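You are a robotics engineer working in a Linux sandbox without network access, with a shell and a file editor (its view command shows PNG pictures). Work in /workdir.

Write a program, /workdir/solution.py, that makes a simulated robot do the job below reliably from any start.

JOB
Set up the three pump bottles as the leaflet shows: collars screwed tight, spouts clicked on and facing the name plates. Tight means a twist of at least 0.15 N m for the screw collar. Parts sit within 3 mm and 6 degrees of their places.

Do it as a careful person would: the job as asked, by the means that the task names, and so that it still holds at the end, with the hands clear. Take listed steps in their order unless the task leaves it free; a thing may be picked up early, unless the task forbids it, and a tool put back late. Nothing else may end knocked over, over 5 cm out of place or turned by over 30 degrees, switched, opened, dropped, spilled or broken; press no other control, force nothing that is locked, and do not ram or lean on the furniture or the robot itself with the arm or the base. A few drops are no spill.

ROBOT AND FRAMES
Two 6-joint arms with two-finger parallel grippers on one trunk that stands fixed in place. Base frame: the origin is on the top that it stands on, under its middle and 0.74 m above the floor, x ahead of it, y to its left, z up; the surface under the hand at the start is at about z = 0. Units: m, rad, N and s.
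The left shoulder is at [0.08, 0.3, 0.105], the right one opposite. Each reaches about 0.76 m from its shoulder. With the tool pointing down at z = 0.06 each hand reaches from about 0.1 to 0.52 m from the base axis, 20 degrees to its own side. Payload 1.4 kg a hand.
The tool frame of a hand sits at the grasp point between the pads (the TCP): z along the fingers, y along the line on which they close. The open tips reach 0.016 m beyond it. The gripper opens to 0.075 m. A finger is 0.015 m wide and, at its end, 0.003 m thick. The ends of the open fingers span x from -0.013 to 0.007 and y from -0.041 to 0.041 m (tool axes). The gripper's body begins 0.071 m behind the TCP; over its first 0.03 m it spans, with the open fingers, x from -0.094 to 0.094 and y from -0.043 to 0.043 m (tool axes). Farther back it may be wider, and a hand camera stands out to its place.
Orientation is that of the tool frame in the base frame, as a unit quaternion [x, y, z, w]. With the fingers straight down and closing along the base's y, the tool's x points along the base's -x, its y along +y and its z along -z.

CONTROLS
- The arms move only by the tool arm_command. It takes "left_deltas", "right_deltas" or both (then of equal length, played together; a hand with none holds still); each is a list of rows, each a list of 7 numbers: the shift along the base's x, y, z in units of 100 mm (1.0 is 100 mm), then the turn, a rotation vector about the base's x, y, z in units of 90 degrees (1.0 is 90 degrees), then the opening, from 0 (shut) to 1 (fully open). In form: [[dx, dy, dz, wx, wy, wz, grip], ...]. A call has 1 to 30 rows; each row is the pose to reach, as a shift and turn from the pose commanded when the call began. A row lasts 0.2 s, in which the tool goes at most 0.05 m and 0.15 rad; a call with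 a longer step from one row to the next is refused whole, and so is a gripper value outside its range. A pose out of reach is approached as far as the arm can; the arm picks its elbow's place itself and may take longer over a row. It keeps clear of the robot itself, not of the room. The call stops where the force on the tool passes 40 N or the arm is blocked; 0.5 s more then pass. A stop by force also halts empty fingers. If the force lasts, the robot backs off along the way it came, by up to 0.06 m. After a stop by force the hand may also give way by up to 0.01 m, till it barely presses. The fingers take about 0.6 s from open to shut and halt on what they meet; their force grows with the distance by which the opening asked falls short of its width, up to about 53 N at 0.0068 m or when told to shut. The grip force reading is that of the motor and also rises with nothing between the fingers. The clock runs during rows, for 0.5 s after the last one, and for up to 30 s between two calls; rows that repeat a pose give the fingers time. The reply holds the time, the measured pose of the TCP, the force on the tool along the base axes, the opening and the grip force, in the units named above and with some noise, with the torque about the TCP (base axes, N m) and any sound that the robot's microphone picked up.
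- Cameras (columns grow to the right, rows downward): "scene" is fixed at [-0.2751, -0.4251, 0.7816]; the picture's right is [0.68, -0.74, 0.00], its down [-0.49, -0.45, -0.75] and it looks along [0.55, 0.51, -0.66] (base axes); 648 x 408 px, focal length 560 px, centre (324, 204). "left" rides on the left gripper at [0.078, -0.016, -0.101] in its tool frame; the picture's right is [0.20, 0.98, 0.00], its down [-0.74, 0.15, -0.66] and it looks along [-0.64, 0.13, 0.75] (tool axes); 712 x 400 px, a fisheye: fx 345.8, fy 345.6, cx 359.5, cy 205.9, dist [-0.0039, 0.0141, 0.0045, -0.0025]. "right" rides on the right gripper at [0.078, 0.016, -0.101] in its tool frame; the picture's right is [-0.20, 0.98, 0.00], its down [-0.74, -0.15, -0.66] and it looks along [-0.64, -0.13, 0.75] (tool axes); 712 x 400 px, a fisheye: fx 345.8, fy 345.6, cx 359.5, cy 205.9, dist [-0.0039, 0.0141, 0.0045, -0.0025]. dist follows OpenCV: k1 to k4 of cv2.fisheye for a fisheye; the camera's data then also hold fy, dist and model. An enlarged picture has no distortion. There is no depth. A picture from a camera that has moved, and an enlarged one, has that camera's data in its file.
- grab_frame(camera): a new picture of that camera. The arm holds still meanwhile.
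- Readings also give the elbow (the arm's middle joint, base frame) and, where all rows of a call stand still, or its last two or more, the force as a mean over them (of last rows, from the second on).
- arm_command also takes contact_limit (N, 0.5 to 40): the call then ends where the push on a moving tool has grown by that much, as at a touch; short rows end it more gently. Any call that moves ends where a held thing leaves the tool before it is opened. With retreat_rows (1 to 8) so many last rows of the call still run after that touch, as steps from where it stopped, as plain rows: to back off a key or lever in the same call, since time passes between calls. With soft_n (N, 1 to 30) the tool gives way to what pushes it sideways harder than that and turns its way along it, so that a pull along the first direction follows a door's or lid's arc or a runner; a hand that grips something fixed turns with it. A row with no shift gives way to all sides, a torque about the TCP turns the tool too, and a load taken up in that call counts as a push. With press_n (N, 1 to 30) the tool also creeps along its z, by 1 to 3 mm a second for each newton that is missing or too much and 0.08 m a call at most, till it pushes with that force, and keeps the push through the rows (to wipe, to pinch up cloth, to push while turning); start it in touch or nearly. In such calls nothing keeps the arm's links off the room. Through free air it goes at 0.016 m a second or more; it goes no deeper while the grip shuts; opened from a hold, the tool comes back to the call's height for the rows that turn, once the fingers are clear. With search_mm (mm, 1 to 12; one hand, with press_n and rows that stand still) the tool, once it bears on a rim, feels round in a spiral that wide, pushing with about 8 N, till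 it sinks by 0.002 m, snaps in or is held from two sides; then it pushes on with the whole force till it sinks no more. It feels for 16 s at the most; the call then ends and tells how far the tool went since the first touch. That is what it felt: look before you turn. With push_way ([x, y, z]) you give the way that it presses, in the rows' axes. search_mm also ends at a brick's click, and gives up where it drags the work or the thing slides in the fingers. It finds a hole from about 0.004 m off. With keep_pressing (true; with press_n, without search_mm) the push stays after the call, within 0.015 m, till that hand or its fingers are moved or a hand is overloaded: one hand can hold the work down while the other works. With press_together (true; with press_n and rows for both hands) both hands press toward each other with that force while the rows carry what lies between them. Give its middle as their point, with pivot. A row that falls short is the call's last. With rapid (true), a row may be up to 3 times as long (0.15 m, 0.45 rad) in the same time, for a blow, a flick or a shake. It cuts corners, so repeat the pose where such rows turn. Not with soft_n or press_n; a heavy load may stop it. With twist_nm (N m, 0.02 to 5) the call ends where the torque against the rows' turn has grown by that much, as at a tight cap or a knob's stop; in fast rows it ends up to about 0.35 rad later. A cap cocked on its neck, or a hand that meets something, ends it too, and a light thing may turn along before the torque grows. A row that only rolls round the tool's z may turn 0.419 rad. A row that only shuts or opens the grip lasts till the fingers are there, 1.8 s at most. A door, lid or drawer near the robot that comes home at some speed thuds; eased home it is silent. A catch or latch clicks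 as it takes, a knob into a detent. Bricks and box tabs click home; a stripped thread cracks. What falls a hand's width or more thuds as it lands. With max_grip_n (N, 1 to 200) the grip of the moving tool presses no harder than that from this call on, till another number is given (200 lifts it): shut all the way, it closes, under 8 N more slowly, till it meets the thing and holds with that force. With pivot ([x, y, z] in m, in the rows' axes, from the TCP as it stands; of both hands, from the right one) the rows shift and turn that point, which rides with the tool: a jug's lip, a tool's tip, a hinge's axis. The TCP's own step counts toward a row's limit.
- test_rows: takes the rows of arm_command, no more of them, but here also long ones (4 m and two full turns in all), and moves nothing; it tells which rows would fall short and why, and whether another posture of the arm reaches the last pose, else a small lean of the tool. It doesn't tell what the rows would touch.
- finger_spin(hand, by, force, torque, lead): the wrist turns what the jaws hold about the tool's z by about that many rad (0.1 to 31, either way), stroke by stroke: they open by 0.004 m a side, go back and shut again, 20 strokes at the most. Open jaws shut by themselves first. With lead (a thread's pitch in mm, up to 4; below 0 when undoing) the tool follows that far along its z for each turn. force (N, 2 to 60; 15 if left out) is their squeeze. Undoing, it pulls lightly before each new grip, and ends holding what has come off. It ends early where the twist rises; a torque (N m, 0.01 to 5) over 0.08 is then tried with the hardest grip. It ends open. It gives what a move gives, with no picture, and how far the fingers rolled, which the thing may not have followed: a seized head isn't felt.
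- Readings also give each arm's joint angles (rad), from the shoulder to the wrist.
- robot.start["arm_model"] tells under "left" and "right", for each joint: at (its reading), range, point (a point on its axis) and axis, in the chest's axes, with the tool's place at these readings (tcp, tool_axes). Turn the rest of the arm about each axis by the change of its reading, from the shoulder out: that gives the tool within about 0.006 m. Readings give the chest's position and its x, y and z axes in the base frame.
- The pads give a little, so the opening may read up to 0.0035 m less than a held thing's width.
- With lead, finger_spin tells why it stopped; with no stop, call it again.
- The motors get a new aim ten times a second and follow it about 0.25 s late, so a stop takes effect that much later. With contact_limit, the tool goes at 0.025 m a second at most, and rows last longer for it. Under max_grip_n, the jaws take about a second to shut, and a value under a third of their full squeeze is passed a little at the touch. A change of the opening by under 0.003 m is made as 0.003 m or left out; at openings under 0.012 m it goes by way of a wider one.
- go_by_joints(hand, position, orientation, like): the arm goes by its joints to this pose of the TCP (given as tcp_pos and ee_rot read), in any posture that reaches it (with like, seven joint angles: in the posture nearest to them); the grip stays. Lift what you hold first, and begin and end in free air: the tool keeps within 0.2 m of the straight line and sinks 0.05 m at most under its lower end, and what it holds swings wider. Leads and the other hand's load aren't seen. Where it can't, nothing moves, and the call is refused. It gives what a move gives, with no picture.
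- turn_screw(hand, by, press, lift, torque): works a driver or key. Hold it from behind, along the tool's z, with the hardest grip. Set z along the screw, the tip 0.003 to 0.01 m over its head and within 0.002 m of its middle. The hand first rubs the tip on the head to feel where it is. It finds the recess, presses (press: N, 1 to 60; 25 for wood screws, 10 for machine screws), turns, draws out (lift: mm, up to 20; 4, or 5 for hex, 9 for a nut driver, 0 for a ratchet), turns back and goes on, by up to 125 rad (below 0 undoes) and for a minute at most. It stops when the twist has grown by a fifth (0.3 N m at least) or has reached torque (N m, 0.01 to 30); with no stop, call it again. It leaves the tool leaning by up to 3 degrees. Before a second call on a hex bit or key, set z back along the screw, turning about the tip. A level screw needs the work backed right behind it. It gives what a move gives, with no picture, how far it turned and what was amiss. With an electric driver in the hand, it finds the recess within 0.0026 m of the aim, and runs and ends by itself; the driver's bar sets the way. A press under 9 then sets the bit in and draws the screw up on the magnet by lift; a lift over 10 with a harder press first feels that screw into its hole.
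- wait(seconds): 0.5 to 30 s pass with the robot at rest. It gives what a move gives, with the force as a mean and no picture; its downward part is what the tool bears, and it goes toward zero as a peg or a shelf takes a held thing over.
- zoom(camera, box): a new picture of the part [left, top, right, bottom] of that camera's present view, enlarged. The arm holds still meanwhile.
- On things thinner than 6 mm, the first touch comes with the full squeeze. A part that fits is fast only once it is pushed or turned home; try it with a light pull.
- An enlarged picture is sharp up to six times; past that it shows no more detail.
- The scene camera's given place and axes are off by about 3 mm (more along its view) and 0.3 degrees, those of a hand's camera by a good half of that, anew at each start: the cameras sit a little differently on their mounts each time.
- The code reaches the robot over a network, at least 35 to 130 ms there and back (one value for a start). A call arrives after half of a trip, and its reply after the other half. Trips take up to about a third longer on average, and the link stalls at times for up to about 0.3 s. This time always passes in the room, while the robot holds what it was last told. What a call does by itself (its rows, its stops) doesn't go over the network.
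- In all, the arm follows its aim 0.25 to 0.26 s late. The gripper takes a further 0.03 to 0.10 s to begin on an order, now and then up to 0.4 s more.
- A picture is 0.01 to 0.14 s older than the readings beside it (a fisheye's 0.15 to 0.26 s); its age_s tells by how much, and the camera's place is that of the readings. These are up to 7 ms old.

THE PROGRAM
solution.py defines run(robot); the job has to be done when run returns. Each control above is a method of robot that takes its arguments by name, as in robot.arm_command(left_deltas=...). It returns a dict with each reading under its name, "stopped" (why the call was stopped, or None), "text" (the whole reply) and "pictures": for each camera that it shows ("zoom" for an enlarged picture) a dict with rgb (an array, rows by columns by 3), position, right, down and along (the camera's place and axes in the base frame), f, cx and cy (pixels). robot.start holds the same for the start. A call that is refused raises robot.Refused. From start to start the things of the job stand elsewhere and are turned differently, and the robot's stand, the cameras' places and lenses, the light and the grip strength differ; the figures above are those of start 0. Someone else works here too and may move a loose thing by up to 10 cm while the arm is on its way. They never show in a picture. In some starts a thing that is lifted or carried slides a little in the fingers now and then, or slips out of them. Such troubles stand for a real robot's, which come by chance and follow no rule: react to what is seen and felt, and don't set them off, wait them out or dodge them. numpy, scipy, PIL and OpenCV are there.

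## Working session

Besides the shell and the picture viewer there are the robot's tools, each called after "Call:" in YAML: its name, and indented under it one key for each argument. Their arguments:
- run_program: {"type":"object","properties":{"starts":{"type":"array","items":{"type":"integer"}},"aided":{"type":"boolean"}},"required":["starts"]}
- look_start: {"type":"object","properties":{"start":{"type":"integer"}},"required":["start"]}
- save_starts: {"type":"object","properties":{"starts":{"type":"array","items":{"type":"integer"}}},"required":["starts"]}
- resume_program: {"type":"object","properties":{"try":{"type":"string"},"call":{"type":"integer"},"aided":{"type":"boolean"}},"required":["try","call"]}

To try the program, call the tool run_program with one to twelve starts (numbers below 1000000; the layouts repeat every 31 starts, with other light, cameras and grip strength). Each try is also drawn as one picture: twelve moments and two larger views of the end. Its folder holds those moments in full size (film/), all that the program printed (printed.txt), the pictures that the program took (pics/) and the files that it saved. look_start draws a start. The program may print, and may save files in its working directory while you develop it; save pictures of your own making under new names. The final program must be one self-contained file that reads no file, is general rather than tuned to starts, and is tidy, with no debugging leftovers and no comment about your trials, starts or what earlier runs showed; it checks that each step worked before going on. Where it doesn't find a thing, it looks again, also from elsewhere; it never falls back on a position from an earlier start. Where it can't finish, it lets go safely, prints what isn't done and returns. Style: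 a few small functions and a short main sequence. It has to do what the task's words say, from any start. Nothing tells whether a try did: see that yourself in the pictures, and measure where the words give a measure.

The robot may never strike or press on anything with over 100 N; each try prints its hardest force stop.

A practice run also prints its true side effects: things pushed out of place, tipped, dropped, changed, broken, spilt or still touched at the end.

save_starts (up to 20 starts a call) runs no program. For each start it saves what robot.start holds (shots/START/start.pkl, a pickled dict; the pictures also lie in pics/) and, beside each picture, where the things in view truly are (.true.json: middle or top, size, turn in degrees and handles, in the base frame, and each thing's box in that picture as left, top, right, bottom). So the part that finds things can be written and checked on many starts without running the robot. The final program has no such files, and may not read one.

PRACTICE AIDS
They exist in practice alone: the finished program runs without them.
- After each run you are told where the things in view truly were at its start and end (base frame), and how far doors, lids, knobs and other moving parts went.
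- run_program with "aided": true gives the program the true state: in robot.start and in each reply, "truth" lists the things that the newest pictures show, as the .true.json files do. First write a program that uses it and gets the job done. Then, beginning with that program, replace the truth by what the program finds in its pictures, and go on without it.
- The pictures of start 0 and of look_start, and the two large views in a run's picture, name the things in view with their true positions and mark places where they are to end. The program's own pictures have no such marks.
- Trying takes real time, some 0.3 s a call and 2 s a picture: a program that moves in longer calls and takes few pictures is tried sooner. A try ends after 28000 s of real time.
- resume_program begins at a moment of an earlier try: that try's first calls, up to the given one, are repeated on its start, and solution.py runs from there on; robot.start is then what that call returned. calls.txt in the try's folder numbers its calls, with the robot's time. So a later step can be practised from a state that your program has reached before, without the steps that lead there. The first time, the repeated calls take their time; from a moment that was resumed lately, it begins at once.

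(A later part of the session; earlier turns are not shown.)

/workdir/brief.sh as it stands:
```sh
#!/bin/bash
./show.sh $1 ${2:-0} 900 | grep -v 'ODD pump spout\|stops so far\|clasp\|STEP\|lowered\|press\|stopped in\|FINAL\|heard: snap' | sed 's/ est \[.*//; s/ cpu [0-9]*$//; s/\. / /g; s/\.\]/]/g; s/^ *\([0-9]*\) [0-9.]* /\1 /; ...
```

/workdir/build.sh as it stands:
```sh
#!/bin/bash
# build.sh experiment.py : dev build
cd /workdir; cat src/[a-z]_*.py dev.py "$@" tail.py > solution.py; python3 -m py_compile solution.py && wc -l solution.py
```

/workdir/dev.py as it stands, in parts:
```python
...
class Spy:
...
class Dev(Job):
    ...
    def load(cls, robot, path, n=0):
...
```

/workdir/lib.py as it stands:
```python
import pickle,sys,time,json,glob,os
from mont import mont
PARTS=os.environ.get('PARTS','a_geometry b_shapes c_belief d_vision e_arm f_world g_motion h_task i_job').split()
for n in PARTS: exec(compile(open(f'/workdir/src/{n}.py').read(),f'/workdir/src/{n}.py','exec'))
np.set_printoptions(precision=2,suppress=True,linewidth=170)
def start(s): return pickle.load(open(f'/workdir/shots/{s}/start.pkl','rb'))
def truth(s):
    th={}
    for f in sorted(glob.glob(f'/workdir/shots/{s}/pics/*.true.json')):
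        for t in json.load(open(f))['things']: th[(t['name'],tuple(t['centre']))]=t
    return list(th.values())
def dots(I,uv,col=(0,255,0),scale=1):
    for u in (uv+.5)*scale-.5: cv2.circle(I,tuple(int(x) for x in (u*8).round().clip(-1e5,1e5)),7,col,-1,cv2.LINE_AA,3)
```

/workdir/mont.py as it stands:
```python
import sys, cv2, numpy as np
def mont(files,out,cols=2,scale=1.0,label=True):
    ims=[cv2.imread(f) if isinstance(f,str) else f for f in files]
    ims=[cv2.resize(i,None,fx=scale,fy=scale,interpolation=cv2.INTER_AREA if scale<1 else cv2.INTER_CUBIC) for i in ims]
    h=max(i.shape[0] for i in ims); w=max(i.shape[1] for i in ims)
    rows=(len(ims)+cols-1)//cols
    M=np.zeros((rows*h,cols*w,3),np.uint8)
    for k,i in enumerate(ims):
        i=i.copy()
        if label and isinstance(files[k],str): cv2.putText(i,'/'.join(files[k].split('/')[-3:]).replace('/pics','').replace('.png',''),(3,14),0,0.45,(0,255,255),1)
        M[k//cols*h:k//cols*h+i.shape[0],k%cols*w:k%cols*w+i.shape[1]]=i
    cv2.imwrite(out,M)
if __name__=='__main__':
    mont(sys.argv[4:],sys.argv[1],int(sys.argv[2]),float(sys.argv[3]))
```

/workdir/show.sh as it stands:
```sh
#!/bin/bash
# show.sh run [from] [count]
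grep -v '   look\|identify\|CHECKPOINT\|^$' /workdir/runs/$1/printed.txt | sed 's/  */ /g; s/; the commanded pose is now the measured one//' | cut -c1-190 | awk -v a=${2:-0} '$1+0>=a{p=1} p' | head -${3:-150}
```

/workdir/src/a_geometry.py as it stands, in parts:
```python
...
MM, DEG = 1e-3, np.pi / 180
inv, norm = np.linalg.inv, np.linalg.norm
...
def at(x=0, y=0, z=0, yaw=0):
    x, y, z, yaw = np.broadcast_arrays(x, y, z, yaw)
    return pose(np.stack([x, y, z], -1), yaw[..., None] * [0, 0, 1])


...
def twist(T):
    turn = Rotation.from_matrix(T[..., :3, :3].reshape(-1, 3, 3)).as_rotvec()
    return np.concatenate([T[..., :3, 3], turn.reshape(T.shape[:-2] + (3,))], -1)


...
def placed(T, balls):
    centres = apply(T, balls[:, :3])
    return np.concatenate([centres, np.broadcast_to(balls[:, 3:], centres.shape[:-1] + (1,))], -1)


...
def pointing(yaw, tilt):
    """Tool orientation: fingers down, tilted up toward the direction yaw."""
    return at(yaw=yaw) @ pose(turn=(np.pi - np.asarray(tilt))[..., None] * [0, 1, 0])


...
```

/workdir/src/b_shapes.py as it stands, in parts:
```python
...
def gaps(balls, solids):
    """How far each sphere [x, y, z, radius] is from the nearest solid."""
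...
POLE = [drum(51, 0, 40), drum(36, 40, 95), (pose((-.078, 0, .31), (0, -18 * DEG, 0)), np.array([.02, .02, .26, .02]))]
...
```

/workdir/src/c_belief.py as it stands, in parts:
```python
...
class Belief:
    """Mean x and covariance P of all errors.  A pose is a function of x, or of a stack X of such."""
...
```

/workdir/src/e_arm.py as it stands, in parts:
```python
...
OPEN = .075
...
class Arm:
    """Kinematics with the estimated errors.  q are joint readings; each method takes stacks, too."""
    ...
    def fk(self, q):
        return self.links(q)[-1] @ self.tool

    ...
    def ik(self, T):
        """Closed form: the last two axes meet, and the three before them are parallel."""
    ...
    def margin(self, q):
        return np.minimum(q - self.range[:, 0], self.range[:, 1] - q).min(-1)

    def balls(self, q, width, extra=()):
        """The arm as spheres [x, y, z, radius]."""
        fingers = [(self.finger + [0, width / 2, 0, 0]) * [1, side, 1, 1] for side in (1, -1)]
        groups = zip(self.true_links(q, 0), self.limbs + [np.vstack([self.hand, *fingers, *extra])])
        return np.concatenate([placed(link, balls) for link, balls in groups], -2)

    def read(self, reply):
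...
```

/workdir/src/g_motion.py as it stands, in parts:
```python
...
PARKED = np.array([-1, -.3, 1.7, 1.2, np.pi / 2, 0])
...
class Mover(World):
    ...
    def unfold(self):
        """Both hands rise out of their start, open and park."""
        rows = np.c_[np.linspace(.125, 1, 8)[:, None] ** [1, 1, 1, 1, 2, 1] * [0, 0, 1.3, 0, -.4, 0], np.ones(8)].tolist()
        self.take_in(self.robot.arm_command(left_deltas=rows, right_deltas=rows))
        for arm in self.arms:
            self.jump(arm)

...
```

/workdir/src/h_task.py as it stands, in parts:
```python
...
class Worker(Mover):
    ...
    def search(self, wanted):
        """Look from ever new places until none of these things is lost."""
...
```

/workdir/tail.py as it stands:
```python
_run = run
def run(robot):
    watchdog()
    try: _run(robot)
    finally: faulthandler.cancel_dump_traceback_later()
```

```bash
cd /workdir; ./brief.sh 030_start3 0 | cut -c1-150 | grep -v 'stroke\|ODD' | grep -v 'SITS bottle\|SITS pump' | head -75
```

```text
47 PICK bottle [261 -408 0] right tilt 0
68 lined [0 0] [-0.7 0.4 3.7 -0.2 0.1 -0.5] | [355 -216 88] foot 36 yaw 0 tilt 1
71 entered [-1.6 -0.5 -8.4 -2.2 -0.1 -0.3] | [355 -215 76] foot 23 yaw 0 tilt 3
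77 PICK bottle [401 -310 -0] right tilt 10
94 lined [0 0] [0.3 -0 5.5 0.1 0.2 -1 ] | [355 -65 91] foot 39 yaw 179 tilt 1
96 entered [-1.1 -0.7 -8 -1.1 2 -1.2] | [355 -65 78] foot 24 yaw 179 tilt 3
102 PICK bottle [446 -208 -0] right tilt 0
111 SLID bottle [0.1 -0.7 -4.1 2.4 0.2 0.3] | [447 -203 88] foot 35 yaw 34 tilt 3
119 lined [0 0] [0.2 0.2 3.3 -0.1 0.3 0.1] | [355 -139 88] foot 35 yaw 0 tilt 1
121 entered [-0.9 -1.1 -5.7 -1.3 1.5 -0.1] | [355 -139 79] foot 26 yaw 0 tilt 3
127 PICK pump [323 96 10] right tilt 30
142 SLID pump [1.4 0.5 -0.6 -3.2 2.7 1 ] | [354 -214 188] foot 126 yaw 30 tilt 1
148 lined [0 0] [-1.3 1 4 0.2 0.2 0.8] | [355 -215 178] foot 115 yaw 29 tilt 4
150 entered [-1.9 1.9 -8.4 -2.3 0.6 0.9] | [357 -213 166] foot 103 yaw 29 tilt 2
159 PICK pump [385 100 10] right tilt 36
179 lined [0 0] [1 -1 3.7 -0.5 0.3 0.9] | [355 -142 179] foot 116 yaw 20 tilt 3
181 entered [0.9 -0.3 -6.8 -1.9 -0.4 1.5] | [356 -140 168] foot 105 yaw 20 tilt 3
190 PICK pump [447 105 10] left tilt 36
206 lined [0 0] [0.3 -0.1 5.3 0.1 0 -0.2] | [353 -64 180] foot 118 yaw 91 tilt 0
208 entered [0.6 0.4 -9.5 1.8 1.1 -0.5] | [355 -65 165] foot 103 yaw 91 tilt 2
215 PICK collar [157 -8 -0] right tilt 10
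233 lined [0 0] [0.2 1 4.2 -0.3 0 1.7] | [354 -215 146] foot 137 yaw 83 tilt 1
235 entered [0.4 1.6 -7.9 -2.9 -0.5 1.6] | [355 -215 133] foot 124 yaw 83 tilt 2
241 lined [0 0] [-0.3 -1 4 -0.2 0.3 0.3] | [352 -215 126] foot 118 yaw 79 tilt 1
243 entered [-0 -0.3 -7.1 -1.2 0.4 0.5] | [353 -215 115] foot 107 yaw 78 tilt 1
246 SITS collar [0.2 0.3 -0 -0.2 0.3 0.3] | [354 -215 115] foot 107 yaw 78 tilt 0
299 PICK collar [225 -9 -0] right tilt 10
322 lined [0 0] [-0.3 -0.9 3.4 0.1 -0.3 -0 ] | [353 -139 145] foot 136 yaw -44 tilt 1
324 entered [0.5 1.1 -7.3 -1.3 0.4 0.2] | [355 -138 134] foot 125 yaw -44 tilt 1
331 lined [0 0] [-0.1 0.2 4.9 -0.1 -0.1 -0.7] | [353 -138 128] foot 119 yaw -45 tilt 1
334 entered [0.2 -0.6 -7.5 -1.6 0.3 -1 ] | [353 -139 115] foot 106 yaw -43 tilt 1
337 SITS collar [0.7 -1.1 -0.3 -0.3 0.1 -0 ] | [353 -140 115] foot 107 yaw -43 tilt 0
389 PICK collar [253 81 -0] right tilt 15
407 lined [0 0] [-1.2 0.6 4.4 0.1 0.3 -0.1] | [353 -63 145] foot 137 yaw 9 tilt 1
409 entered [-0.9 1.5 -7.6 -2.8 0.4 -0.5] | [353 -62 133] foot 124 yaw 8 tilt 3
414 lined [0 0] [-0.1 -0.1 5 0.4 0.1 -0.6] | [353 -64 127] foot 118 yaw 9 tilt 1
417 entered [1.7 -0 -6.7 -1.3 0.1 -1.2] | [355 -65 115] foot 107 yaw 5 tilt 1
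420 SITS collar [0.9 -1.4 -0.4 -0.1 0.1 -0.2] | [353 -66 115] foot 107 yaw 5 tilt 0
Trouble: the collar does not get tight
631 RECOVER ['tighten:1395', 'screw:1316']
717 PICK spout [146 -177 0] right tilt 20
740 lined [0 0] [0.7 0.5 2.7 0.1 -0.5 0.5] | [335 -216 162] foot 150 yaw -92 tilt 1
742 entered [-0.9 -0.2 -7.3 0.6 -2 0.3] | [336 -215 152] foot 141 yaw -92 tilt 1
749 SITS spout [-0.3 0.4 -0.2 0.1 -0.3 -0.1] | [336 -215 149] foot 138 yaw -92 tilt 0
749 PICK spout [211 -199 0] right tilt 20
770 lined [0 0] [0.8 -0.1 3.6 -0 -0.6 0.4] | [338 -141 162] foot 151 yaw -92 tilt 1
772 entered [-0.5 -0.4 -7.2 1.1 -2.5 0.3] | [339 -140 152] foot 141 yaw -92 tilt 1
780 SITS spout [-0.5 -0.2 -0.5 0 -0.6 0.1] | [338 -141 149] foot 138 yaw -92 tilt 0
780 PICK spout [80 111 0] left tilt 30
817 lined [0 0] [0.6 -0.4 3.3 1.1 0.8 -1.5] | [341 -65 162] foot 150 yaw -91 tilt 2
837 lined [0 0] [0.7 -0.2 2 1.8 -0.3 -1.4] | [339 -65 162] foot 150 yaw -93 tilt 2
839 entered [-1.6 1.8 -5.5 1.2 -0.8 -1.3] | [342 -66 153] foot 141 yaw -93 tilt 2
846 SITS spout [-1.3 0.8 -0.2 -0 -0.7 -0.9] | [342 -66 149] foot 138 yaw -93 tilt 0
846 PICK name plate [329 25 8] right tilt 42
856 SLID name plate [1.8 0.2 0.6 -5.3 11.1 1 ] | [329 28 24] foot 8 yaw -86 tilt 0
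858 SLID name plate [5.2 0.1 -2.1 4.3 0 -3.3] | [329 27 64] foot 47 yaw -84 tilt 5
866 lined [0 0] [0.8 0.8 3.1 0.4 -1.2 -0 ] | [300 -139 53] foot 37 yaw -91 tilt 10
869 entered [0.8 0.5 -3.3 -1.5 1 -0.3] | [301 -138 47] foot 30 yaw -91 tilt 8
Trouble: the name plate does not go down
881 RECOVER ['install:1354', 'move:1269', 'lower:1464', 'lower:1239']
907 lined [0 0] [0.4 0.9 3.8 0.5 0.5 -0.4] | [302 -140 53] foot 37 yaw -93 tilt 10
916 lined [0 0] [0.7 1.1 3.1 0.2 0.2 -0 ] | [300 -137 52] foot 36 yaw -90 tilt 3
919 entered [2.3 -0.4 -5.3 -1.2 -0.1 -0.9] | [302 -138 44] foot 27 yaw -91 tilt 4
925 SLID name plate [-0.2 0.4 -0.5 -0.9 4 -0.5] | [301 -135 45] foot 29 yaw -91 tilt 4
Trouble: the name plate does not go down
931 RECOVER ['install:1354', 'move:1269', 'lower:1464', 'lower:1239']
934 SLID name plate [-0.4 0.1 0.1 -0 -5.4 -0.1] | [300 -117 105] foot 88 yaw -87 tilt 11
Trouble: out of reach
934 RECOVER ['install:1354', 'move:1263', 'carry:1199']
Trouble: out of reach
937 RECOVER ['install:1354', 'move:1263', 'carry:1199']
Trouble: out of reach
940 RECOVER ['install:1354', 'move:1263', 'carry:1199']
Trouble: out of reach
Traceback (most recent call last):
```

```bash
cd /workdir; ./show.sh 030_start3 846 1 >/dev/null; awk '$1+0>=846 && $1+0<=870' runs/030_start3/printed.txt | sed 's/  */ /g' | cut -c1-160; python3 mont.py /tmp/m.jpg 3 .6 runs/030_start3/o0856.jpg runs/030_start3/o0858.jpg runs/030_start3/o0866.jpg
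```

```text
 846 look l w [ 0.3 -0.2 0.1 -0. -0.1 -0.1] tr73 fi88 fi95 tr100 ra99 bo86 bo95 bo94 pu35? pu41? pu52 co68 co71 co91 ~sp85 sp84 sp75 sp78 na96
 846 1575.8 SITS spout [-1.3 0.8 -0.2 -0. -0.7 -0.9] | TRUE [342. -66. 149.] foot 138 yaw -93 tilt 0 est [357. -69.]
 846 1575.8 CHECKPOINT 846
 846 1575.8 STEP install
 846 1575.8 PICK name plate [329. 25. 8.] right tilt 42 cpu 289
 849 look r w [-0.1 -0.2 -0.2 -0.2 0. -0.2] tr75 fi95 fi85 tr87 ra88 bo87 bo79 pu90 pu74 co85 co67 co74 sp57 sp54 sp60 ~na89 na83 na93 na100
 850 look r z [-0. -0. 0.1 0. 0.1 0. ] fi97 fi99 tr62 ra78 bo24? co66 na89 na100 na93
 852 look r w [-0.4 -0.2 0.3 -0.1 -0.2 -0.1] tr76 fi96 fi88 tr91 ra74 bo95 bo88 bo100 co82 co67 co65 ~na80 na80 na97 na94
 854 look r w [ 0.3 -0.1 -0.1 -0. -0. -0. ] tr76 fi96 fi88 tr86 ra74 bo95 bo75 bo93 co65 co64 ~na87 na83 na97 na100
 855 1596.5 clasp [ 0.8 0.3 0. -0.1 -0.1 0.1] w 44.4
 856 1596.5 SLID name plate [ 1.8 0.2 0.6 -5.3 11.1 1. ] | TRUE [329. 28. 24.] foot 8 yaw -86 tilt 0 est [329. 25.]
 856 look r z [ 0.1 -0.1 0.1 0. 0.1 0. ] fi100 fi99 tr56 ra50 ~na100 na100 na97 na75
 858 1599.6 SLID name plate [ 5.2 0.1 -2.1 4.3 0. -3.3] | TRUE [329. 27. 64.] foot 47 yaw -84 tilt 5 est [332. 25.]
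 858 look r z [ 0.4 -0.4 -0.5 -0. 0.1 0.1] fi100 fi92 tr82 ra81 bo74 co74 ~na93 na93
 860 look r w [-0.6 0.7 0.3 -0.4 -0.3 0. ] tr76 fi94 fi87 tr96 ra99 bo37? bo84 bo88 pu60 pu50 co87 co89 sp78 sp53 na86 na89 na97
 861 look r z [ 0.1 0. 0.2 -0. 0. 0. ] fi98 fi96 tr50 bo44? bo41? bo91 pu87 pu50 co90 co92 co58 sp74 sp56 na95
 863 look s z tr63 bo45? bo100 pu77 co47? co63 sp65 na33?
 864 look r z [-0.1 -0.6 0.5 -0. 0. -0.1] fi99 fi95 tr90 bo66 bo44? bo80 pu73 pu54 co74 co67 sp0? sp37! na88
 866 look r z [ 0.2 -0.5 0.2 0. 0. -0. ] fi98 fi94 tr82 bo47? bo31? bo90 pu70 co71 co61 sp31! na95
 866 1612.0 lined [0. 0.] [ 0.8 0.8 3.1 0.4 -1.2 -0. ] | TRUE [ 300. -139. 53.] foot 37 yaw -91 tilt 10 est [ 302. -141.]
 869 look r z [-0.2 0.1 0.1 0. -0.1 -0.1] fi97 fi94 tr94 bo48? bo85 bo90 pu80 co93 co83 sp52 na88
 869 1617.3 entered [ 0.8 0.5 -3.3 -1.5 1. -0.3] | TRUE [ 301. -138. 47.] foot 30 yaw -91 tilt 8 est [ 303. -141.]
```

View /tmp/m.jpg

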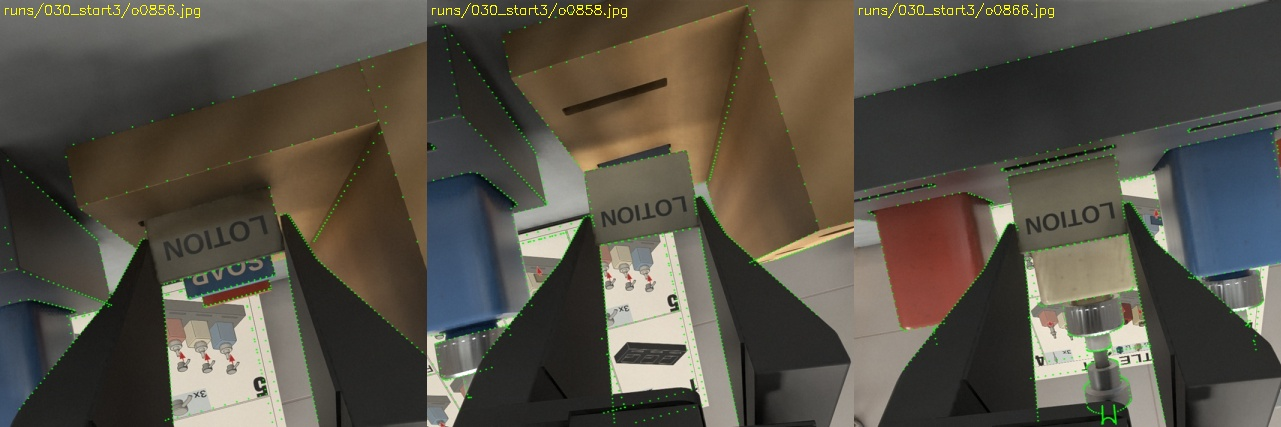

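```bash
cd /workdir; cat > x15.py <<'E'
def run(robot):
    w = Dev(Spy(robot)); w.unfold(); rng = np.random.default_rng(1); out = []
    for arm in w.arms:
        for i in range(260):
            while True:
                reach, swing, z, roll, tilt = rng.uniform([.09, -2.4, .01, -1.6, -.5], [.3, 2.4, .1, 1.6, .8])
                if i % 2: swing = -arm.side * rng.uniform(1, 2.4)
                if i % 4 == 3: roll = 0
                base = at(*arm.points[0, :2], yaw=swing)
                q = arm.ik(base @ at(reach, 0, z) @ pointing(0, tilt) @ at(yaw=roll)) if i % 3 else arm.ik(base @ at(reach, 0, z) @ pointing(roll, tilt))
                if arm.margin(q) > .05: break
            via = np.r_[q[0], 0.5, 1.2, 1.0, np.pi / 2, 0]; via = PARKED.copy(); via[0] = q[0]
            mid = (via + q) / 2; mid[1] = via[1]
            path = np.vstack([np.linspace(PARKED, via, 8)[1:], np.linspace(via, mid, 4)[1:], np.linspace(mid, q, 6)[1:]])
            start, T = arm.fk(arm.command), arm.fk(path)
            rows = np.c_[(T - start)[:, :3, 3] * 10, twist(T @ inv(start))[:, 3:] / (90 * DEG), np.ones(len(path))].tolist()
            try: r = robot.test_rows(**{arm.name + '_deltas': rows}); text = r['text']
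            except robot.Refused as e: text = 'REFUSED ' + str(e)
            out.append((arm.name, path, text))
            if i < 4: print(text[:500])
    pickle.dump((robot.start, out), open('probe.pkl', 'wb'))
E
./build.sh x15.py
```

```text
1546 solution.py
```

Call:
run_program:
  starts: [0]
  aided: true

```text
start 0: the program ran to its end; ended at 56 s after 523 calls; force stops 0; side effects: none; picture: runs/031_start0/film.png
truly, at the start (base frame, m): blue square bottle middle [0.226, 0.111, 0.052], turned 122.0 degrees; white pump middle [0.383, 0.303, 0.072], turned 75.0 degrees; blue name plate middle [0.305, 0.249, 0.024], turned -105.0 degrees; cream square bottle middle [0.247, -0.179, 0.052], turned -118.0 degrees; white pump middle [0.323, 0.319, 0.072], turned 75.0 degrees; cream name plate middle [0.245, 0.265, 0.024], turned -105.0 degrees; red square bottle middle [0.455, -0.064, 0.052], turned -16.0 degrees; white pump middle [0.263, 0.335, 0.072], turned 76.0 degrees; red name plate middle [0.365, 0.234, 0.024], turned -105.0 degrees; screw collar middle [0.171, 0.042, 0.008], turned 179.0 degrees; pump spout middle [0.474, 0.039, 0.011], turned 159.0 degrees; screw collar middle [0.557, 0.34, 0.008], turned -139.0 degrees; pump spout middle [0.22, -0.024, 0.011], turned 119.0 degrees; pump spout middle [0.349, -0.209, 0.011], turned 90.0 degrees; drying rack middle [0.312, 0.278, 0.049], turned 75.0 degrees; medium hair roller middle [0.363, 0.411, 0.031], turned 90.0 degrees
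truly, at the end (base frame, m): blue square bottle middle [0.226, 0.111, 0.052], turned 122.0 degrees; white pump middle [0.383, 0.303, 0.072], turned 75.0 degrees; blue name plate middle [0.305, 0.249, 0.024], turned -105.0 degrees; cream square bottle middle [0.247, -0.179, 0.052], turned -118.0 degrees; white pump middle [0.323, 0.319, 0.072], turned 75.0 degrees; cream name plate middle [0.245, 0.265, 0.024], turned -105.0 degrees; red square bottle middle [0.455, -0.064, 0.052], turned -16.0 degrees; white pump middle [0.263, 0.335, 0.072], turned 76.0 degrees; red name plate middle [0.365, 0.234, 0.024], turned -105.0 degrees; screw collar middle [0.171, 0.042, 0.008], turned 179.0 degrees; pump spout middle [0.474, 0.039, 0.011], turned 159.0 degrees; screw collar middle [0.557, 0.34, 0.008], turned -139.0 degrees; pump spout middle [0.22, -0.024, 0.011], turned 119.0 degrees; pump spout middle [0.349, -0.209, 0.011], turned 90.0 degrees; large hair roller middle [0.235, 0.545, 0.031], turned 90.0 degrees; small hair roller middle [0.235, 0.478, 0.031], turned 90.0 degrees
every row is in reach
left hand would fall short: row 7, 8, 9, 10, 11, 12, 13, 14, 15 (row 7: the arm would meet the robot's body; short by 0.076 m and 0.297 rad; no clear posture reaches the last pose from here; it does with the tool turned by [-0.14, -0.192, -0.122] rad about the base axes)
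every row is in reach
left hand would fall short: row 12, 13, 14, 15 (row 12: the arm would meet the robot's body; short by 0.014 m and 0.052 rad; no clear posture reaches the last pose from here; it does with the tool turned by [0.087, -0.454, 0.244] rad about the base axes)
every row is in reach
right hand would fall short: row 7, 8, 9, 10, 11, 12, 13, 14, 15 (row 7: joint 4 at its end (1 is at the shoulder); short by 0.097 m and 4.869 rad; no clear posture reaches the last pose from here; it does with the tool turned by [0.244, -0.07, 0.052] rad about the base axes)
every row is in reach
right hand would fall short: row 7, 8, 11, 12, 13, 14, 15 (row 7: the arm would meet the robot's body; short by 0.004 m and 0.017 rad; no clear posture reaches the last pose from here; it does with the tool turned by [0.506, 0.105, 0.0] rad about the base axes)
```

```bash
cd /workdir; cat > t_body.py <<'E'
from lib import *
import re
st, out = pickle.load(open('runs/031_start0/probe.pkl', 'rb'))
arms = {n: Arm(Belief(), st, n) for n in ('left', 'right')}
print(arms['left'].range, arms['left'].points)
data = []; other = collections.Counter()
for name, path, text in out:
    m = re.search(r'fall short: row ([\d, ]+) \(row (\d+): ([^;]*); short by ([\d.]+)', text)
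    first = int(m[2]) - 1 if m else len(path)
    other[m[3] if m else text[:30]] += 1
    for k in range(min(first, len(path))): data.append((name, path[k], 0, 0))
    if m and 'body' in m[3]: data.append((name, path[first], 1, float(m[4])))
print(other)
rows = []
for name, q, bad, short in data:
    a = arms[name]; B = a.balls(q, OPEN); T = a.fk(q)
    rows.append((name, q, bad, short, B, T))
pickle.dump(rows, open('/tmp/body.pkl', 'wb'))
for name in arms:
    a = arms[name]; R = [r for r in rows if r[0] == name]
    for r in [r for r in R if r[2]][::3]:
        q, B, T = r[1], r[4], r[5]
        trunk = gaps(B[5:], POLE); own = B[:7:2]; mv = B[17:]
        d = norm(mv[:, None, :3] - own[:, :3], axis=-1) - own[:, 3] - mv[:, 3:]
        print(name[0], q.round(2), (T[:3, 3] * 1e3).round(), f'short {r[3]*1e3:.0f} pole {trunk.min()*1e3:.0f}@{trunk.argmin()+5} own {d.min()*1e3:.0f}', np.unravel_index(d.argmin(), d.shape)[0] + 17, np.unravel_index(d.argmin(), d.shape)[1])
E
python3 t_body.py | sed 's/  */ /g' | head -90
```

```text
[[-2.58 3.02]
 [-1.54 2.06]
 [ 0.03 3.05]
 [-1.54 1.54]
 [ 0.03 3.11]
 [-2.06 2.06]] [[0.06 0.3 0.06]
 [0.08 0.3 0.1 ]
 [0.19 0.3 0.34]
 [0.44 0.3 0.36]
 [0.48 0.3 0.28]
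 [0.44 0.3 0.25]]
Counter({"the arm would meet the robot's body": 268, 'every row is in reach': 226, 'joint 4 at its end (1 is at the shoulder)': 23, 'joint 6 at its end (1 is at the shoulder)': 2, 'joint 4, 6 at its end (1 is at the shoulder)': 1})
l [ 2.08 -0.3 1.7 1.2 1.57 0. ] [-66. 73. 229.] short 76 pole 15@90 own 101 35 3
l [-1.33 -0.69 2.42 1.3 1.61 -0.83] [ 46. 406. 88.] short 12 pole 104@9 own -5 127 1
l [ 0.85 -0.72 2.48 1.21 1.41 0.48] [ 90. 195. 78.] short 8 pole 124@91 own 2 78 1
l [ 1.81 -0.3 1.7 1.2 1.57 0. ] [ -1. 48. 229.] short 8 pole 3@145 own 101 35 3
l [ 1.8 -0.3 1.7 1.2 1.57 0. ] [ 0. 47. 229.] short 8 pole 3@145 own 101 35 3
l [ 1.67 -0.3 2.05 1.04 1.57 0. ] [ 37. 65. 132.] short 33 pole 0@145 own 66 35 2
l [ 1.8 -0.3 1.7 1.2 1.57 0. ] [ 1. 47. 229.] short 7 pole 4@145 own 101 35 3
l [1.5 0.05 1.86 1.32 1.62 1.12] [ 44. 53. 105.] short 17 pole -6@91 own 129 84 2
l [ 1.36 -0.98 2.75 0.75 1.44 0.33] [ 57. 139. 45.] short 15 pole 63@93 own 1 34 1
l [ 2.11 -0.3 1.7 1.2 1.57 0. ] [-72. 77. 229.] short 85 pole 10@90 own 101 35 3
l [ 1.81 -0.3 1.7 1.2 1.57 0. ] [ -3. 48. 229.] short 12 pole 2@145 own 101 35 3
l [ 2.02 -0.3 1.7 1.2 1.57 0. ] [-52. 66. 229.] short 61 pole 18@21 own 101 35 3
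l [ 1.02 -0.6 2.4 1.04 1.52 -0.09] [136. 167. 84.] short 12 pole 122@138 own 1 35 1
l [1.57 0.01 1.75 1.18 1.57 0.42] [ 43. 18. 136.] short 16 pole 0@91 own 125 35 2
l [ 1.73 -0.3 1.82 1.11 1.55 0.16] [ 8. 42. 199.] short 3 pole 5@145 own 103 35 2
l [ 2.22 -0.3 1.7 1.2 1.57 0. ] [-98. 94. 229.] short 101 pole 3@90 own 101 35 3
l [-1.27 -0.72 2.4 1.47 2. 1.59] [ 60. 399. 94.] short 19 pole 95@9 own -11 72 1
l [ 1.33 -0.69 2.56 0.72 1.57 -0.01] [106. 114. 66.] short 11 pole 67@93 own -15 35 1
l [1.61 0. 1.64 1.37 1.6 0.95] [ 19. 26. 168.] short 26 pole -2@91 own 157 84 2
l [-0.35 -1.13 2.6 1.17 1.22 0.28] [168. 266. 83.] short 20 pole 161@10 own -11 84 1
l [ 1.61 -0.45 2.34 0.65 1.57 0. ] [51. 44. 98.] short 6 pole -2@93 own 51 35 1
l [ 1.83 -0.3 1.7 1.2 1.57 0. ] [ -8. 49. 229.] short 15 pole 2@145 own 101 35 3
l [ 1.83 -0.3 1.7 1.2 1.57 0. ] [ -6. 49. 229.] short 15 pole 2@145 own 101 35 3
l [ 1.92 -0.3 1.7 1.2 1.57 0. ] [-28. 56. 229.] short 35 pole 8@145 own 101 35 3
l [ 1.82 -0.3 1.7 1.2 1.57 0. ] [ -5. 49. 229.] short 14 pole 2@145 own 101 35 3
l [ 2.26 -0.3 1.7 1.2 1.57 0. ] [-106. 100. 229.] short 118 pole 7@90 own 101 35 3
l [ 1.39 -0.17 2.24 0.97 1.58 -0.88] [133. 94. 59.] short 14 pole 44@145 own 97 35 1
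l [ 1.97 -0.3 1.7 1.2 1.57 0. ] [-41. 61. 229.] short 48 pole 17@20 own 101 35 3
l [ 1.82 -0.3 1.7 1.2 1.57 0. ] [ -5. 49. 229.] short 13 pole 2@145 own 101 35 3
l [ 2.14 -0.3 1.7 1.2 1.57 0. ] [-80. 81. 229.] short 95 pole 5@90 own 101 35 3
l [ 1.85 -0.3 1.7 1.2 1.57 0. ] [-13. 51. 229.] short 20 pole 2@145 own 101 35 3
l [ 1.96 -0.3 1.7 1.2 1.57 0. ] [-39. 60. 229.] short 46 pole 17@145 own 101 35 3
l [ 1.99 -0.3 1.7 1.2 1.57 0. ] [-45. 63. 229.] short 51 pole 19@20 own 101 35 3
l [ 2.17 -0.3 1.7 1.2 1.57 0. ] [-86. 85. 229.] short 98 pole 2@90 own 101 35 3
l [ 1.73 -0.3 1.85 1.16 1.57 0. ] [ 21. 57. 186.] short 20 pole 3@145 own 83 35 2
l [ 1.98 -0.3 1.7 1.2 1.57 0. ] [-43. 62. 229.] short 48 pole 18@20 own 101 35 3
l [ 1.67 -0.15 1.8 1.23 1.43 0.27] [ -0. 56. 166.] short 20 pole -7@138 own 101 35 3
l [ 1.97 -0.3 1.7 1.2 1.57 0. ] [-40. 60. 229.] short 46 pole 17@145 own 101 35 3
l [ 1.87 -0.3 1.7 1.2 1.57 0. ] [-16. 52. 229.] short 24 pole 2@145 own 101 35 3
l [ 1.51 -0.62 2.36 1.18 1.57 0. ] [ 67. 173. 93.] short 9 pole 84@145 own -6 35 2
l [ 1.27 -0.54 2.56 0.63 1.57 0. ] [122. 102. 48.] short 4 pole 61@138 own 1 35 1
r [ 1.79 -0.3 1.7 1.2 1.57 0. ] [ 4. -47. 229.] short 4 pole 5@90 own 101 35 3
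r [ 1.92 -0.3 1.7 1.2 1.57 0. ] [-30. -57. 229.] short 35 pole 9@90 own 101 35 3
r [ 1.04 -0.6 2.48 0.9 1.63 -0.22] [ 161. -166. 65.] short 17 pole 114@90 own -14 35 1
r [ 1.88 -0.3 1.7 1.2 1.57 0. ] [-19. -53. 229.] short 26 pole 3@90 own 101 35 3
r [ 1.27 -0.13 2.28 1.26 1.32 0.53] [ 38. -162. 71.] short 10 pole 54@89 own 42 127 1
r [ 2.01 -0.3 1.7 1.2 1.57 0. ] [-50. -65. 229.] short 53 pole 18@21 own 101 35 3
r [ 1.81 -0.3 1.7 1.2 1.57 0. ] [ -3. -48. 229.] short 11 pole 3@90 own 101 35 3
r [ 1.74 -0.3 1.82 1.1 1.57 0.03] [ 12. -38. 200.] short 18 pole -1@90 own 98 35 2
r [ 1.7 -0.19 1.92 1.2 1.57 0. ] [ 31. -71. 141.] short 30 pole -8@90 own 68 35 2
r [ 1.81 -0.3 1.7 1.2 1.57 0. ] [ -3. -48. 229.] short 11 pole 3@90 own 101 35 3
r [1.55 0.04 1.84 1.12 1.57 0. ] [ 64. -27. 108.] short 3 pole -2@37 own 91 35 2
r [ 1.85 -0.3 1.7 1.2 1.57 0. ] [-13. -51. 229.] short 22 pole 2@90 own 101 35 3
r [ 1.84 -0.3 1.7 1.2 1.57 0. ] [-10. -50. 229.] short 17 pole 2@90 own 101 35 3
r [ 1.86 -0.3 1.7 1.2 1.57 0. ] [-14. -51. 229.] short 21 pole 2@90 own 101 35 3
r [ 1.89 -0.3 1.7 1.2 1.57 0. ] [-21. -54. 229.] short 27 pole 4@90 own 101 35 3
r [ 1.61 -0.3 2.26 0.82 1.48 0.61] [ 12. -60. 84.] short 52 pole -3@43 own 106 35 1
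r [-1.1 -0.77 2.6 1.1 1.23 -1.01] [ 130. -395. 47.] short 16 pole 85@9 own -3 84 1
r [ 1.05 -0.82 2.5 0.86 1.57 0. ] [ 148. -147. 95.] short 11 pole 124@37 own -16 35 1
r [ 1.58 -0.31 2.2 0.68 1.57 0. ] [ 58. -17. 111.] short 8 pole 0@36 own 83 35 1
r [-1.87 -0.76 2.57 1.07 1.49 0.34] [ 53. -415. 54.] short 8 pole 146@9 own 12 35 1
r [ 1.92 -0.3 1.7 1.2 1.57 0. ] [-29. -56. 229.] short 35 pole 9@90 own 101 35 3
r [ 2.11 -0.3 1.7 1.2 1.57 0. ] [-74. -78. 229.] short 86 pole 9@145 own 101 35 3
r [ 2.03 -0.3 1.87 1.01 1.57 0. ] [-62. -52. 190.] short 18 pole -1@21 own 100 35 2
r [ 2.05 -0.3 1.99 1.04 1.52 0.26] [-71. -88. 150.] short 41 pole 6@145 own 91 35 2
r [ 1.15 -1.03 2.69 0.95 1.26 0.9 ] [ 36. -147. 72.] short 11 pole 72@38 own 9 139 1
r [ 1.47 -0.08 2.04 1.1 1.57 1.15] [ 44. -48. 89.] short 16 pole -8@39 own 131 139 1
r [-2.11 -1. 2.56 0.94 1.43 0.16] [ 9. -446. 97.] short 5 pole 165@9 own -7 35 1
r [ 0.57 -0.22 2.44 1.24 1.65 0.98] [ 127. -230. 39.] short 11 pole 146@35 own 1 133 1
r [ 1.68 -0.3 1.95 0.97 1.58 -0.14] [ 39. -27. 169.] short 12 pole 0@90 own 92 35 2
r [ 1.56 0.12 1.77 1.22 1.63 -0.66] [100. -24. 109.] short 20 pole 3@90 own 119 35 3
r [ 1.7 -0.3 1.82 1.13 1.46 -0.21] [ 19. -46. 196.] short 11 pole 6@90 own 90 35 2
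r [ 1.97 -0.3 1.7 1.2 1.57 0. ] [-40. -61. 229.] short 43 pole 18@22 own 101 35 3
r [ 1.79 -0.3 1.7 1.2 1.57 0. ] [ 2. -47. 229.] short 6 pole 4@90 own 101 35 3
r [ 2.19 -0.3 1.7 1.2 1.57 0. ] [-91. -89. 229.] short 100 pole 2@145 own 101 35 3
r [ 1.91 -0.3 1.7 1.2 1.57 0. ] [-27. -56. 229.] short 33 pole 7@90 own 101 35 3
r [ 1.71 -0.05 1.7 1.32 1.59 0.45] [ 8. -48. 165.] short 22 pole -8@81 own 113 35 3
r [ 1.65 -0.3 2.14 1.03 1.55 0.08] [ 38. -84. 107.] short 41 pole 4@90 own 55 35 2
```

```bash
cd /workdir; cat > t_body2.py <<'E'
from lib import *
st, out = pickle.load(open('runs/031_start0/probe.pkl', 'rb'))
arms = {n: Arm(Belief(), st, n) for n in ('left', 'right')}
rows = pickle.load(open('/tmp/body.pkl', 'rb'))
def feats(B):
    trunk = gaps(B[5:], POLE); own = B[:7:2]; mv = B[17:]
    d = norm(mv[:, None, :3] - own[:, :3], axis=-1) - own[:, 3] - mv[:, 3:]
    return trunk.min(), d.min(), trunk.argmin() + 5, np.unravel_index(d.argmin(), d.shape)
for name, q, bad, short, B, T in rows:
    p, o, i, j = feats(B)
    if bad and min(p, o) > .012 and short < .035: print(name[0], q.round(2), (T[:3, 3] * 1e3).round(), f'short {short*1e3:.0f} pole {p*1e3:.0f}@{i} own {o*1e3:.0f} {j[0]+17} {j[1]}', 'cam', (B[39, :3]*1e3).round())
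g = np.array([feats(r[4])[:2] for r in rows if not r[2]]); print('good: pole', np.sort(g[:, 0])[:40:4] * 1e3, 'own', np.sort(g[:, 1])[:40:4] * 1e3)
L = pickle.load(open('runs/030_start0/log.pkl', 'rb')); a = arms['left']
for n, name, k, r in L:
    if n in (225, 230, 253, 260, 287): a.read(r); print(n, a.q.round(2), (a.read_pose[:3, 3] * 1e3).round(), feats(a.balls(a.q, .05)))
E
python3 t_body2.py | sed 's/  */ /g; s/np.float64//g; s/np.int64//g' | head -60; python3 mont.py /tmp/m.jpg 1 1.3 runs/030_start0/film/$(ls runs/030_start0/film | tail -1)
```

```text
l [-1.2 -0.16 2.43 1.07 1.59 0.27] [110. 404. 27.] short 8 pole 233@9 own 17 35 1 cam [ 70. 404. 22.]
l [1.43 0.01 2.23 1.36 1.5 0.15] [ 56. 189. 69.] short 8 pole 33@145 own 15 35 2 cam [ 92. 208. 63.]
l [ 1.47 -0.15 2.21 0.93 1.59 -0.77] [118. 76. 62.] short 13 pole 30@145 own 94 35 1 cam [152. 53. 58.]
l [-0.87 -0.69 2.68 0.86 1.77 0.59] [139. 409. 22.] short 7 pole 111@9 own 15 35 1 cam [100. 411. 13.]
l [ 1.24 -0.44 2.44 1.18 1.47 1.17] [ 48. 160. 62.] short 20 pole 75@91 own 18 84 1 cam [ 45. 200. 55.]
l [ 1.39 -0.17 2.24 0.97 1.58 -0.88] [133. 94. 59.] short 14 pole 44@145 own 97 35 1 cam [166. 71. 54.]
l [ 1.59 -0.16 2.46 1.04 1.62 1.22] [ 24. 160. 13.] short 19 pole 37@142 own 36 84 1 cam [ 35. 200. 13.]
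r [ 1.34 -0.31 2.4 1.08 1.53 -0.79] [ 117. -163. 47.] short 25 pole 79@90 own 41 84 1 cam [ 86. -188. 41.]
r [ 1.27 -0.13 2.28 1.26 1.32 0.53] [ 38. -162. 71.] short 10 pole 54@89 own 42 127 1 cam [ 8. -135. 68.]
r [ 1.4 -0.51 2.42 1.1 1.6 -0.57] [ 111. -172. 67.] short 5 pole 88@90 own 26 35 2 cam [ 76. -190. 55.]
r [-1.42 -0.65 2.54 0.99 1.65 -0.62] [ 42. -441. 55.] short 8 pole 118@9 own 15 35 1 cam [ 67. -414. 39.]
r [-1.66 -0.45 2.48 1.07 1.34 -1.4 ] [ 41. -454. 43.] short 3 pole 175@9 own 28 84 1 cam [ 50. -415. 34.]
r [ 1.35 -0.55 2.71 0.31 1.57 0. ] [112. -71. 29.] short 10 pole 36@56 own 29 35 1 cam [ 74. -60. 20.]
r [-1.74 -0.19 2.36 1.17 1.46 0.48] [ 77. -425. 51.] short 21 pole 232@9 own 39 133 1 cam [ 112. -445. 44.]
r [ 1.66 -0.64 2.44 0.85 1.75 -0.69] [ 100. -100. 100.] short 7 pole 77@90 own 51 35 1 cam [ 75. -121. 75.]
good: pole [-3.74 2.42 4.24 5.22 5.84 6.61 7.12 7.45 7.99 8.26] own [-9.39 -0.65 0.99 3.34 4.63 5.97 6.79 7.65 8.09 8.84]
225 [ 1.57 -0.58 2.5 1.03 1.24 -1.44] [ 48. 133. 56.] ((0.060177883676437324), (0.04318556247899792), (38), ((122), (1)))
230 [ 1.57 -0.58 2.5 1.02 1.24 -1.44] [ 48. 132. 55.] ((0.059177114378772), (0.043946854574717226), (38), ((122), (1)))
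253 [ 1.03 -0.39 2.42 1.15 1.35 0.9 ] [ 66. 154. 67.] ((0.08699059594696042), (0.035661477907771924), (91), ((67), (1)))
260 [ 1.04 -0.39 2.42 1.15 1.35 0.91] [ 65. 153. 67.] ((0.0865096126661134), (0.03565100940445069), (91), ((67), (1)))
287 [ 1.57 -0.57 2.51 1.01 1.25 -1.44] [ 49. 130. 53.] ((0.05765183435337736), (0.045458788199420674), (43), ((122), (1)))
```

View /tmp/m.jpg

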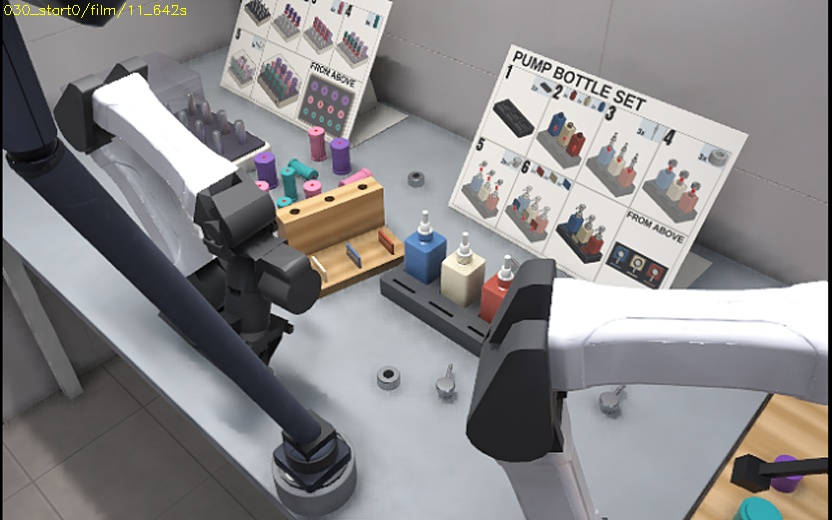

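```bash
cd /workdir; cat > t_body3.py <<'E'
from lib import *
st, out = pickle.load(open('runs/031_start0/probe.pkl', 'rb'))
arms = {n: Arm(Belief(), st, n) for n in ('left', 'right')}
rows = pickle.load(open('/tmp/body.pkl', 'rb'))
L = pickle.load(open('runs/030_start0/log.pkl', 'rb')); a = arms['left']
for n, name, k, r in L:
    if n in (225, 230, 253, 260, 287): a.read(r); rows.append(('left', a.q, 1, 0, a.balls(a.q, OPEN), a.fk(a.q)))
bad = np.array([r[2] for r in rows]) > 0; short = np.array([r[3] for r in rows]); B = np.array([r[4] for r in rows]); T = np.array([r[5] for r in rows])
keep = ~bad | (short < .03); bad, short, B, T = bad[keep], short[keep], B[keep], T[keep]
def gap(mv):
    own = B[:, None, :7:2]
    return np.minimum(gaps(mv, POLE).min(-1), (norm(mv[:, :, None, :3] - own[..., :3], axis=-1) - own[..., 3] - mv[:, :, 3:]).min((1, 2)))
g0 = gap(B[:, 17:]); res = []
for x, y, z in itertools.product(range(-100, 41, 20), range(0, 71, 10), range(-140, -19, 20)):
    g1 = gap(placed(T, np.array([[x, y, z, 0], [x, -y, z, 0]]) * MM))
    for m in .012, .018, .024:
        left = bad & (g0 > m)
        R = g1[left].max()
        res.append((((np.minimum(g0 - m, g1 - R) < 0) & ~bad).sum(), x, y, z, m, round(R * 1e3), left.sum()))
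print((~bad).sum(), bad.sum(), [((g0 < m) & ~bad).sum() for m in (.012, .018, .024)])
for r in sorted(res)[:12]: print(*r)
print([r for r in sorted(res) if r[2] == 0][:4])
E
python3 t_body3.py | sed 's/np.int64//g'
```

```text
6010 185 [(128), (235), (387)]
620 40 70 -140 0.012 83 20
647 -40 0 -60 0.012 114 20
648 20 70 -140 0.012 97 20
657 -40 10 -60 0.012 107 20
667 -20 0 -100 0.012 129 20
673 -40 0 -60 0.018 114 16
675 40 60 -140 0.012 91 20
680 -20 0 -100 0.018 129 16
683 -40 10 -60 0.018 107 16
686 20 60 -140 0.012 104 20
688 -60 0 -100 0.012 133 20
699 -40 0 -140 0.012 146 20
[((647), -40, 0, -60, 0.012, 114, (20)), ((667), -20, 0, -100, 0.012, 129, (20)), ((673), -40, 0, -60, 0.018, 114, (16)), ((680), -20, 0, -100, 0.018, 129, (16))]
```

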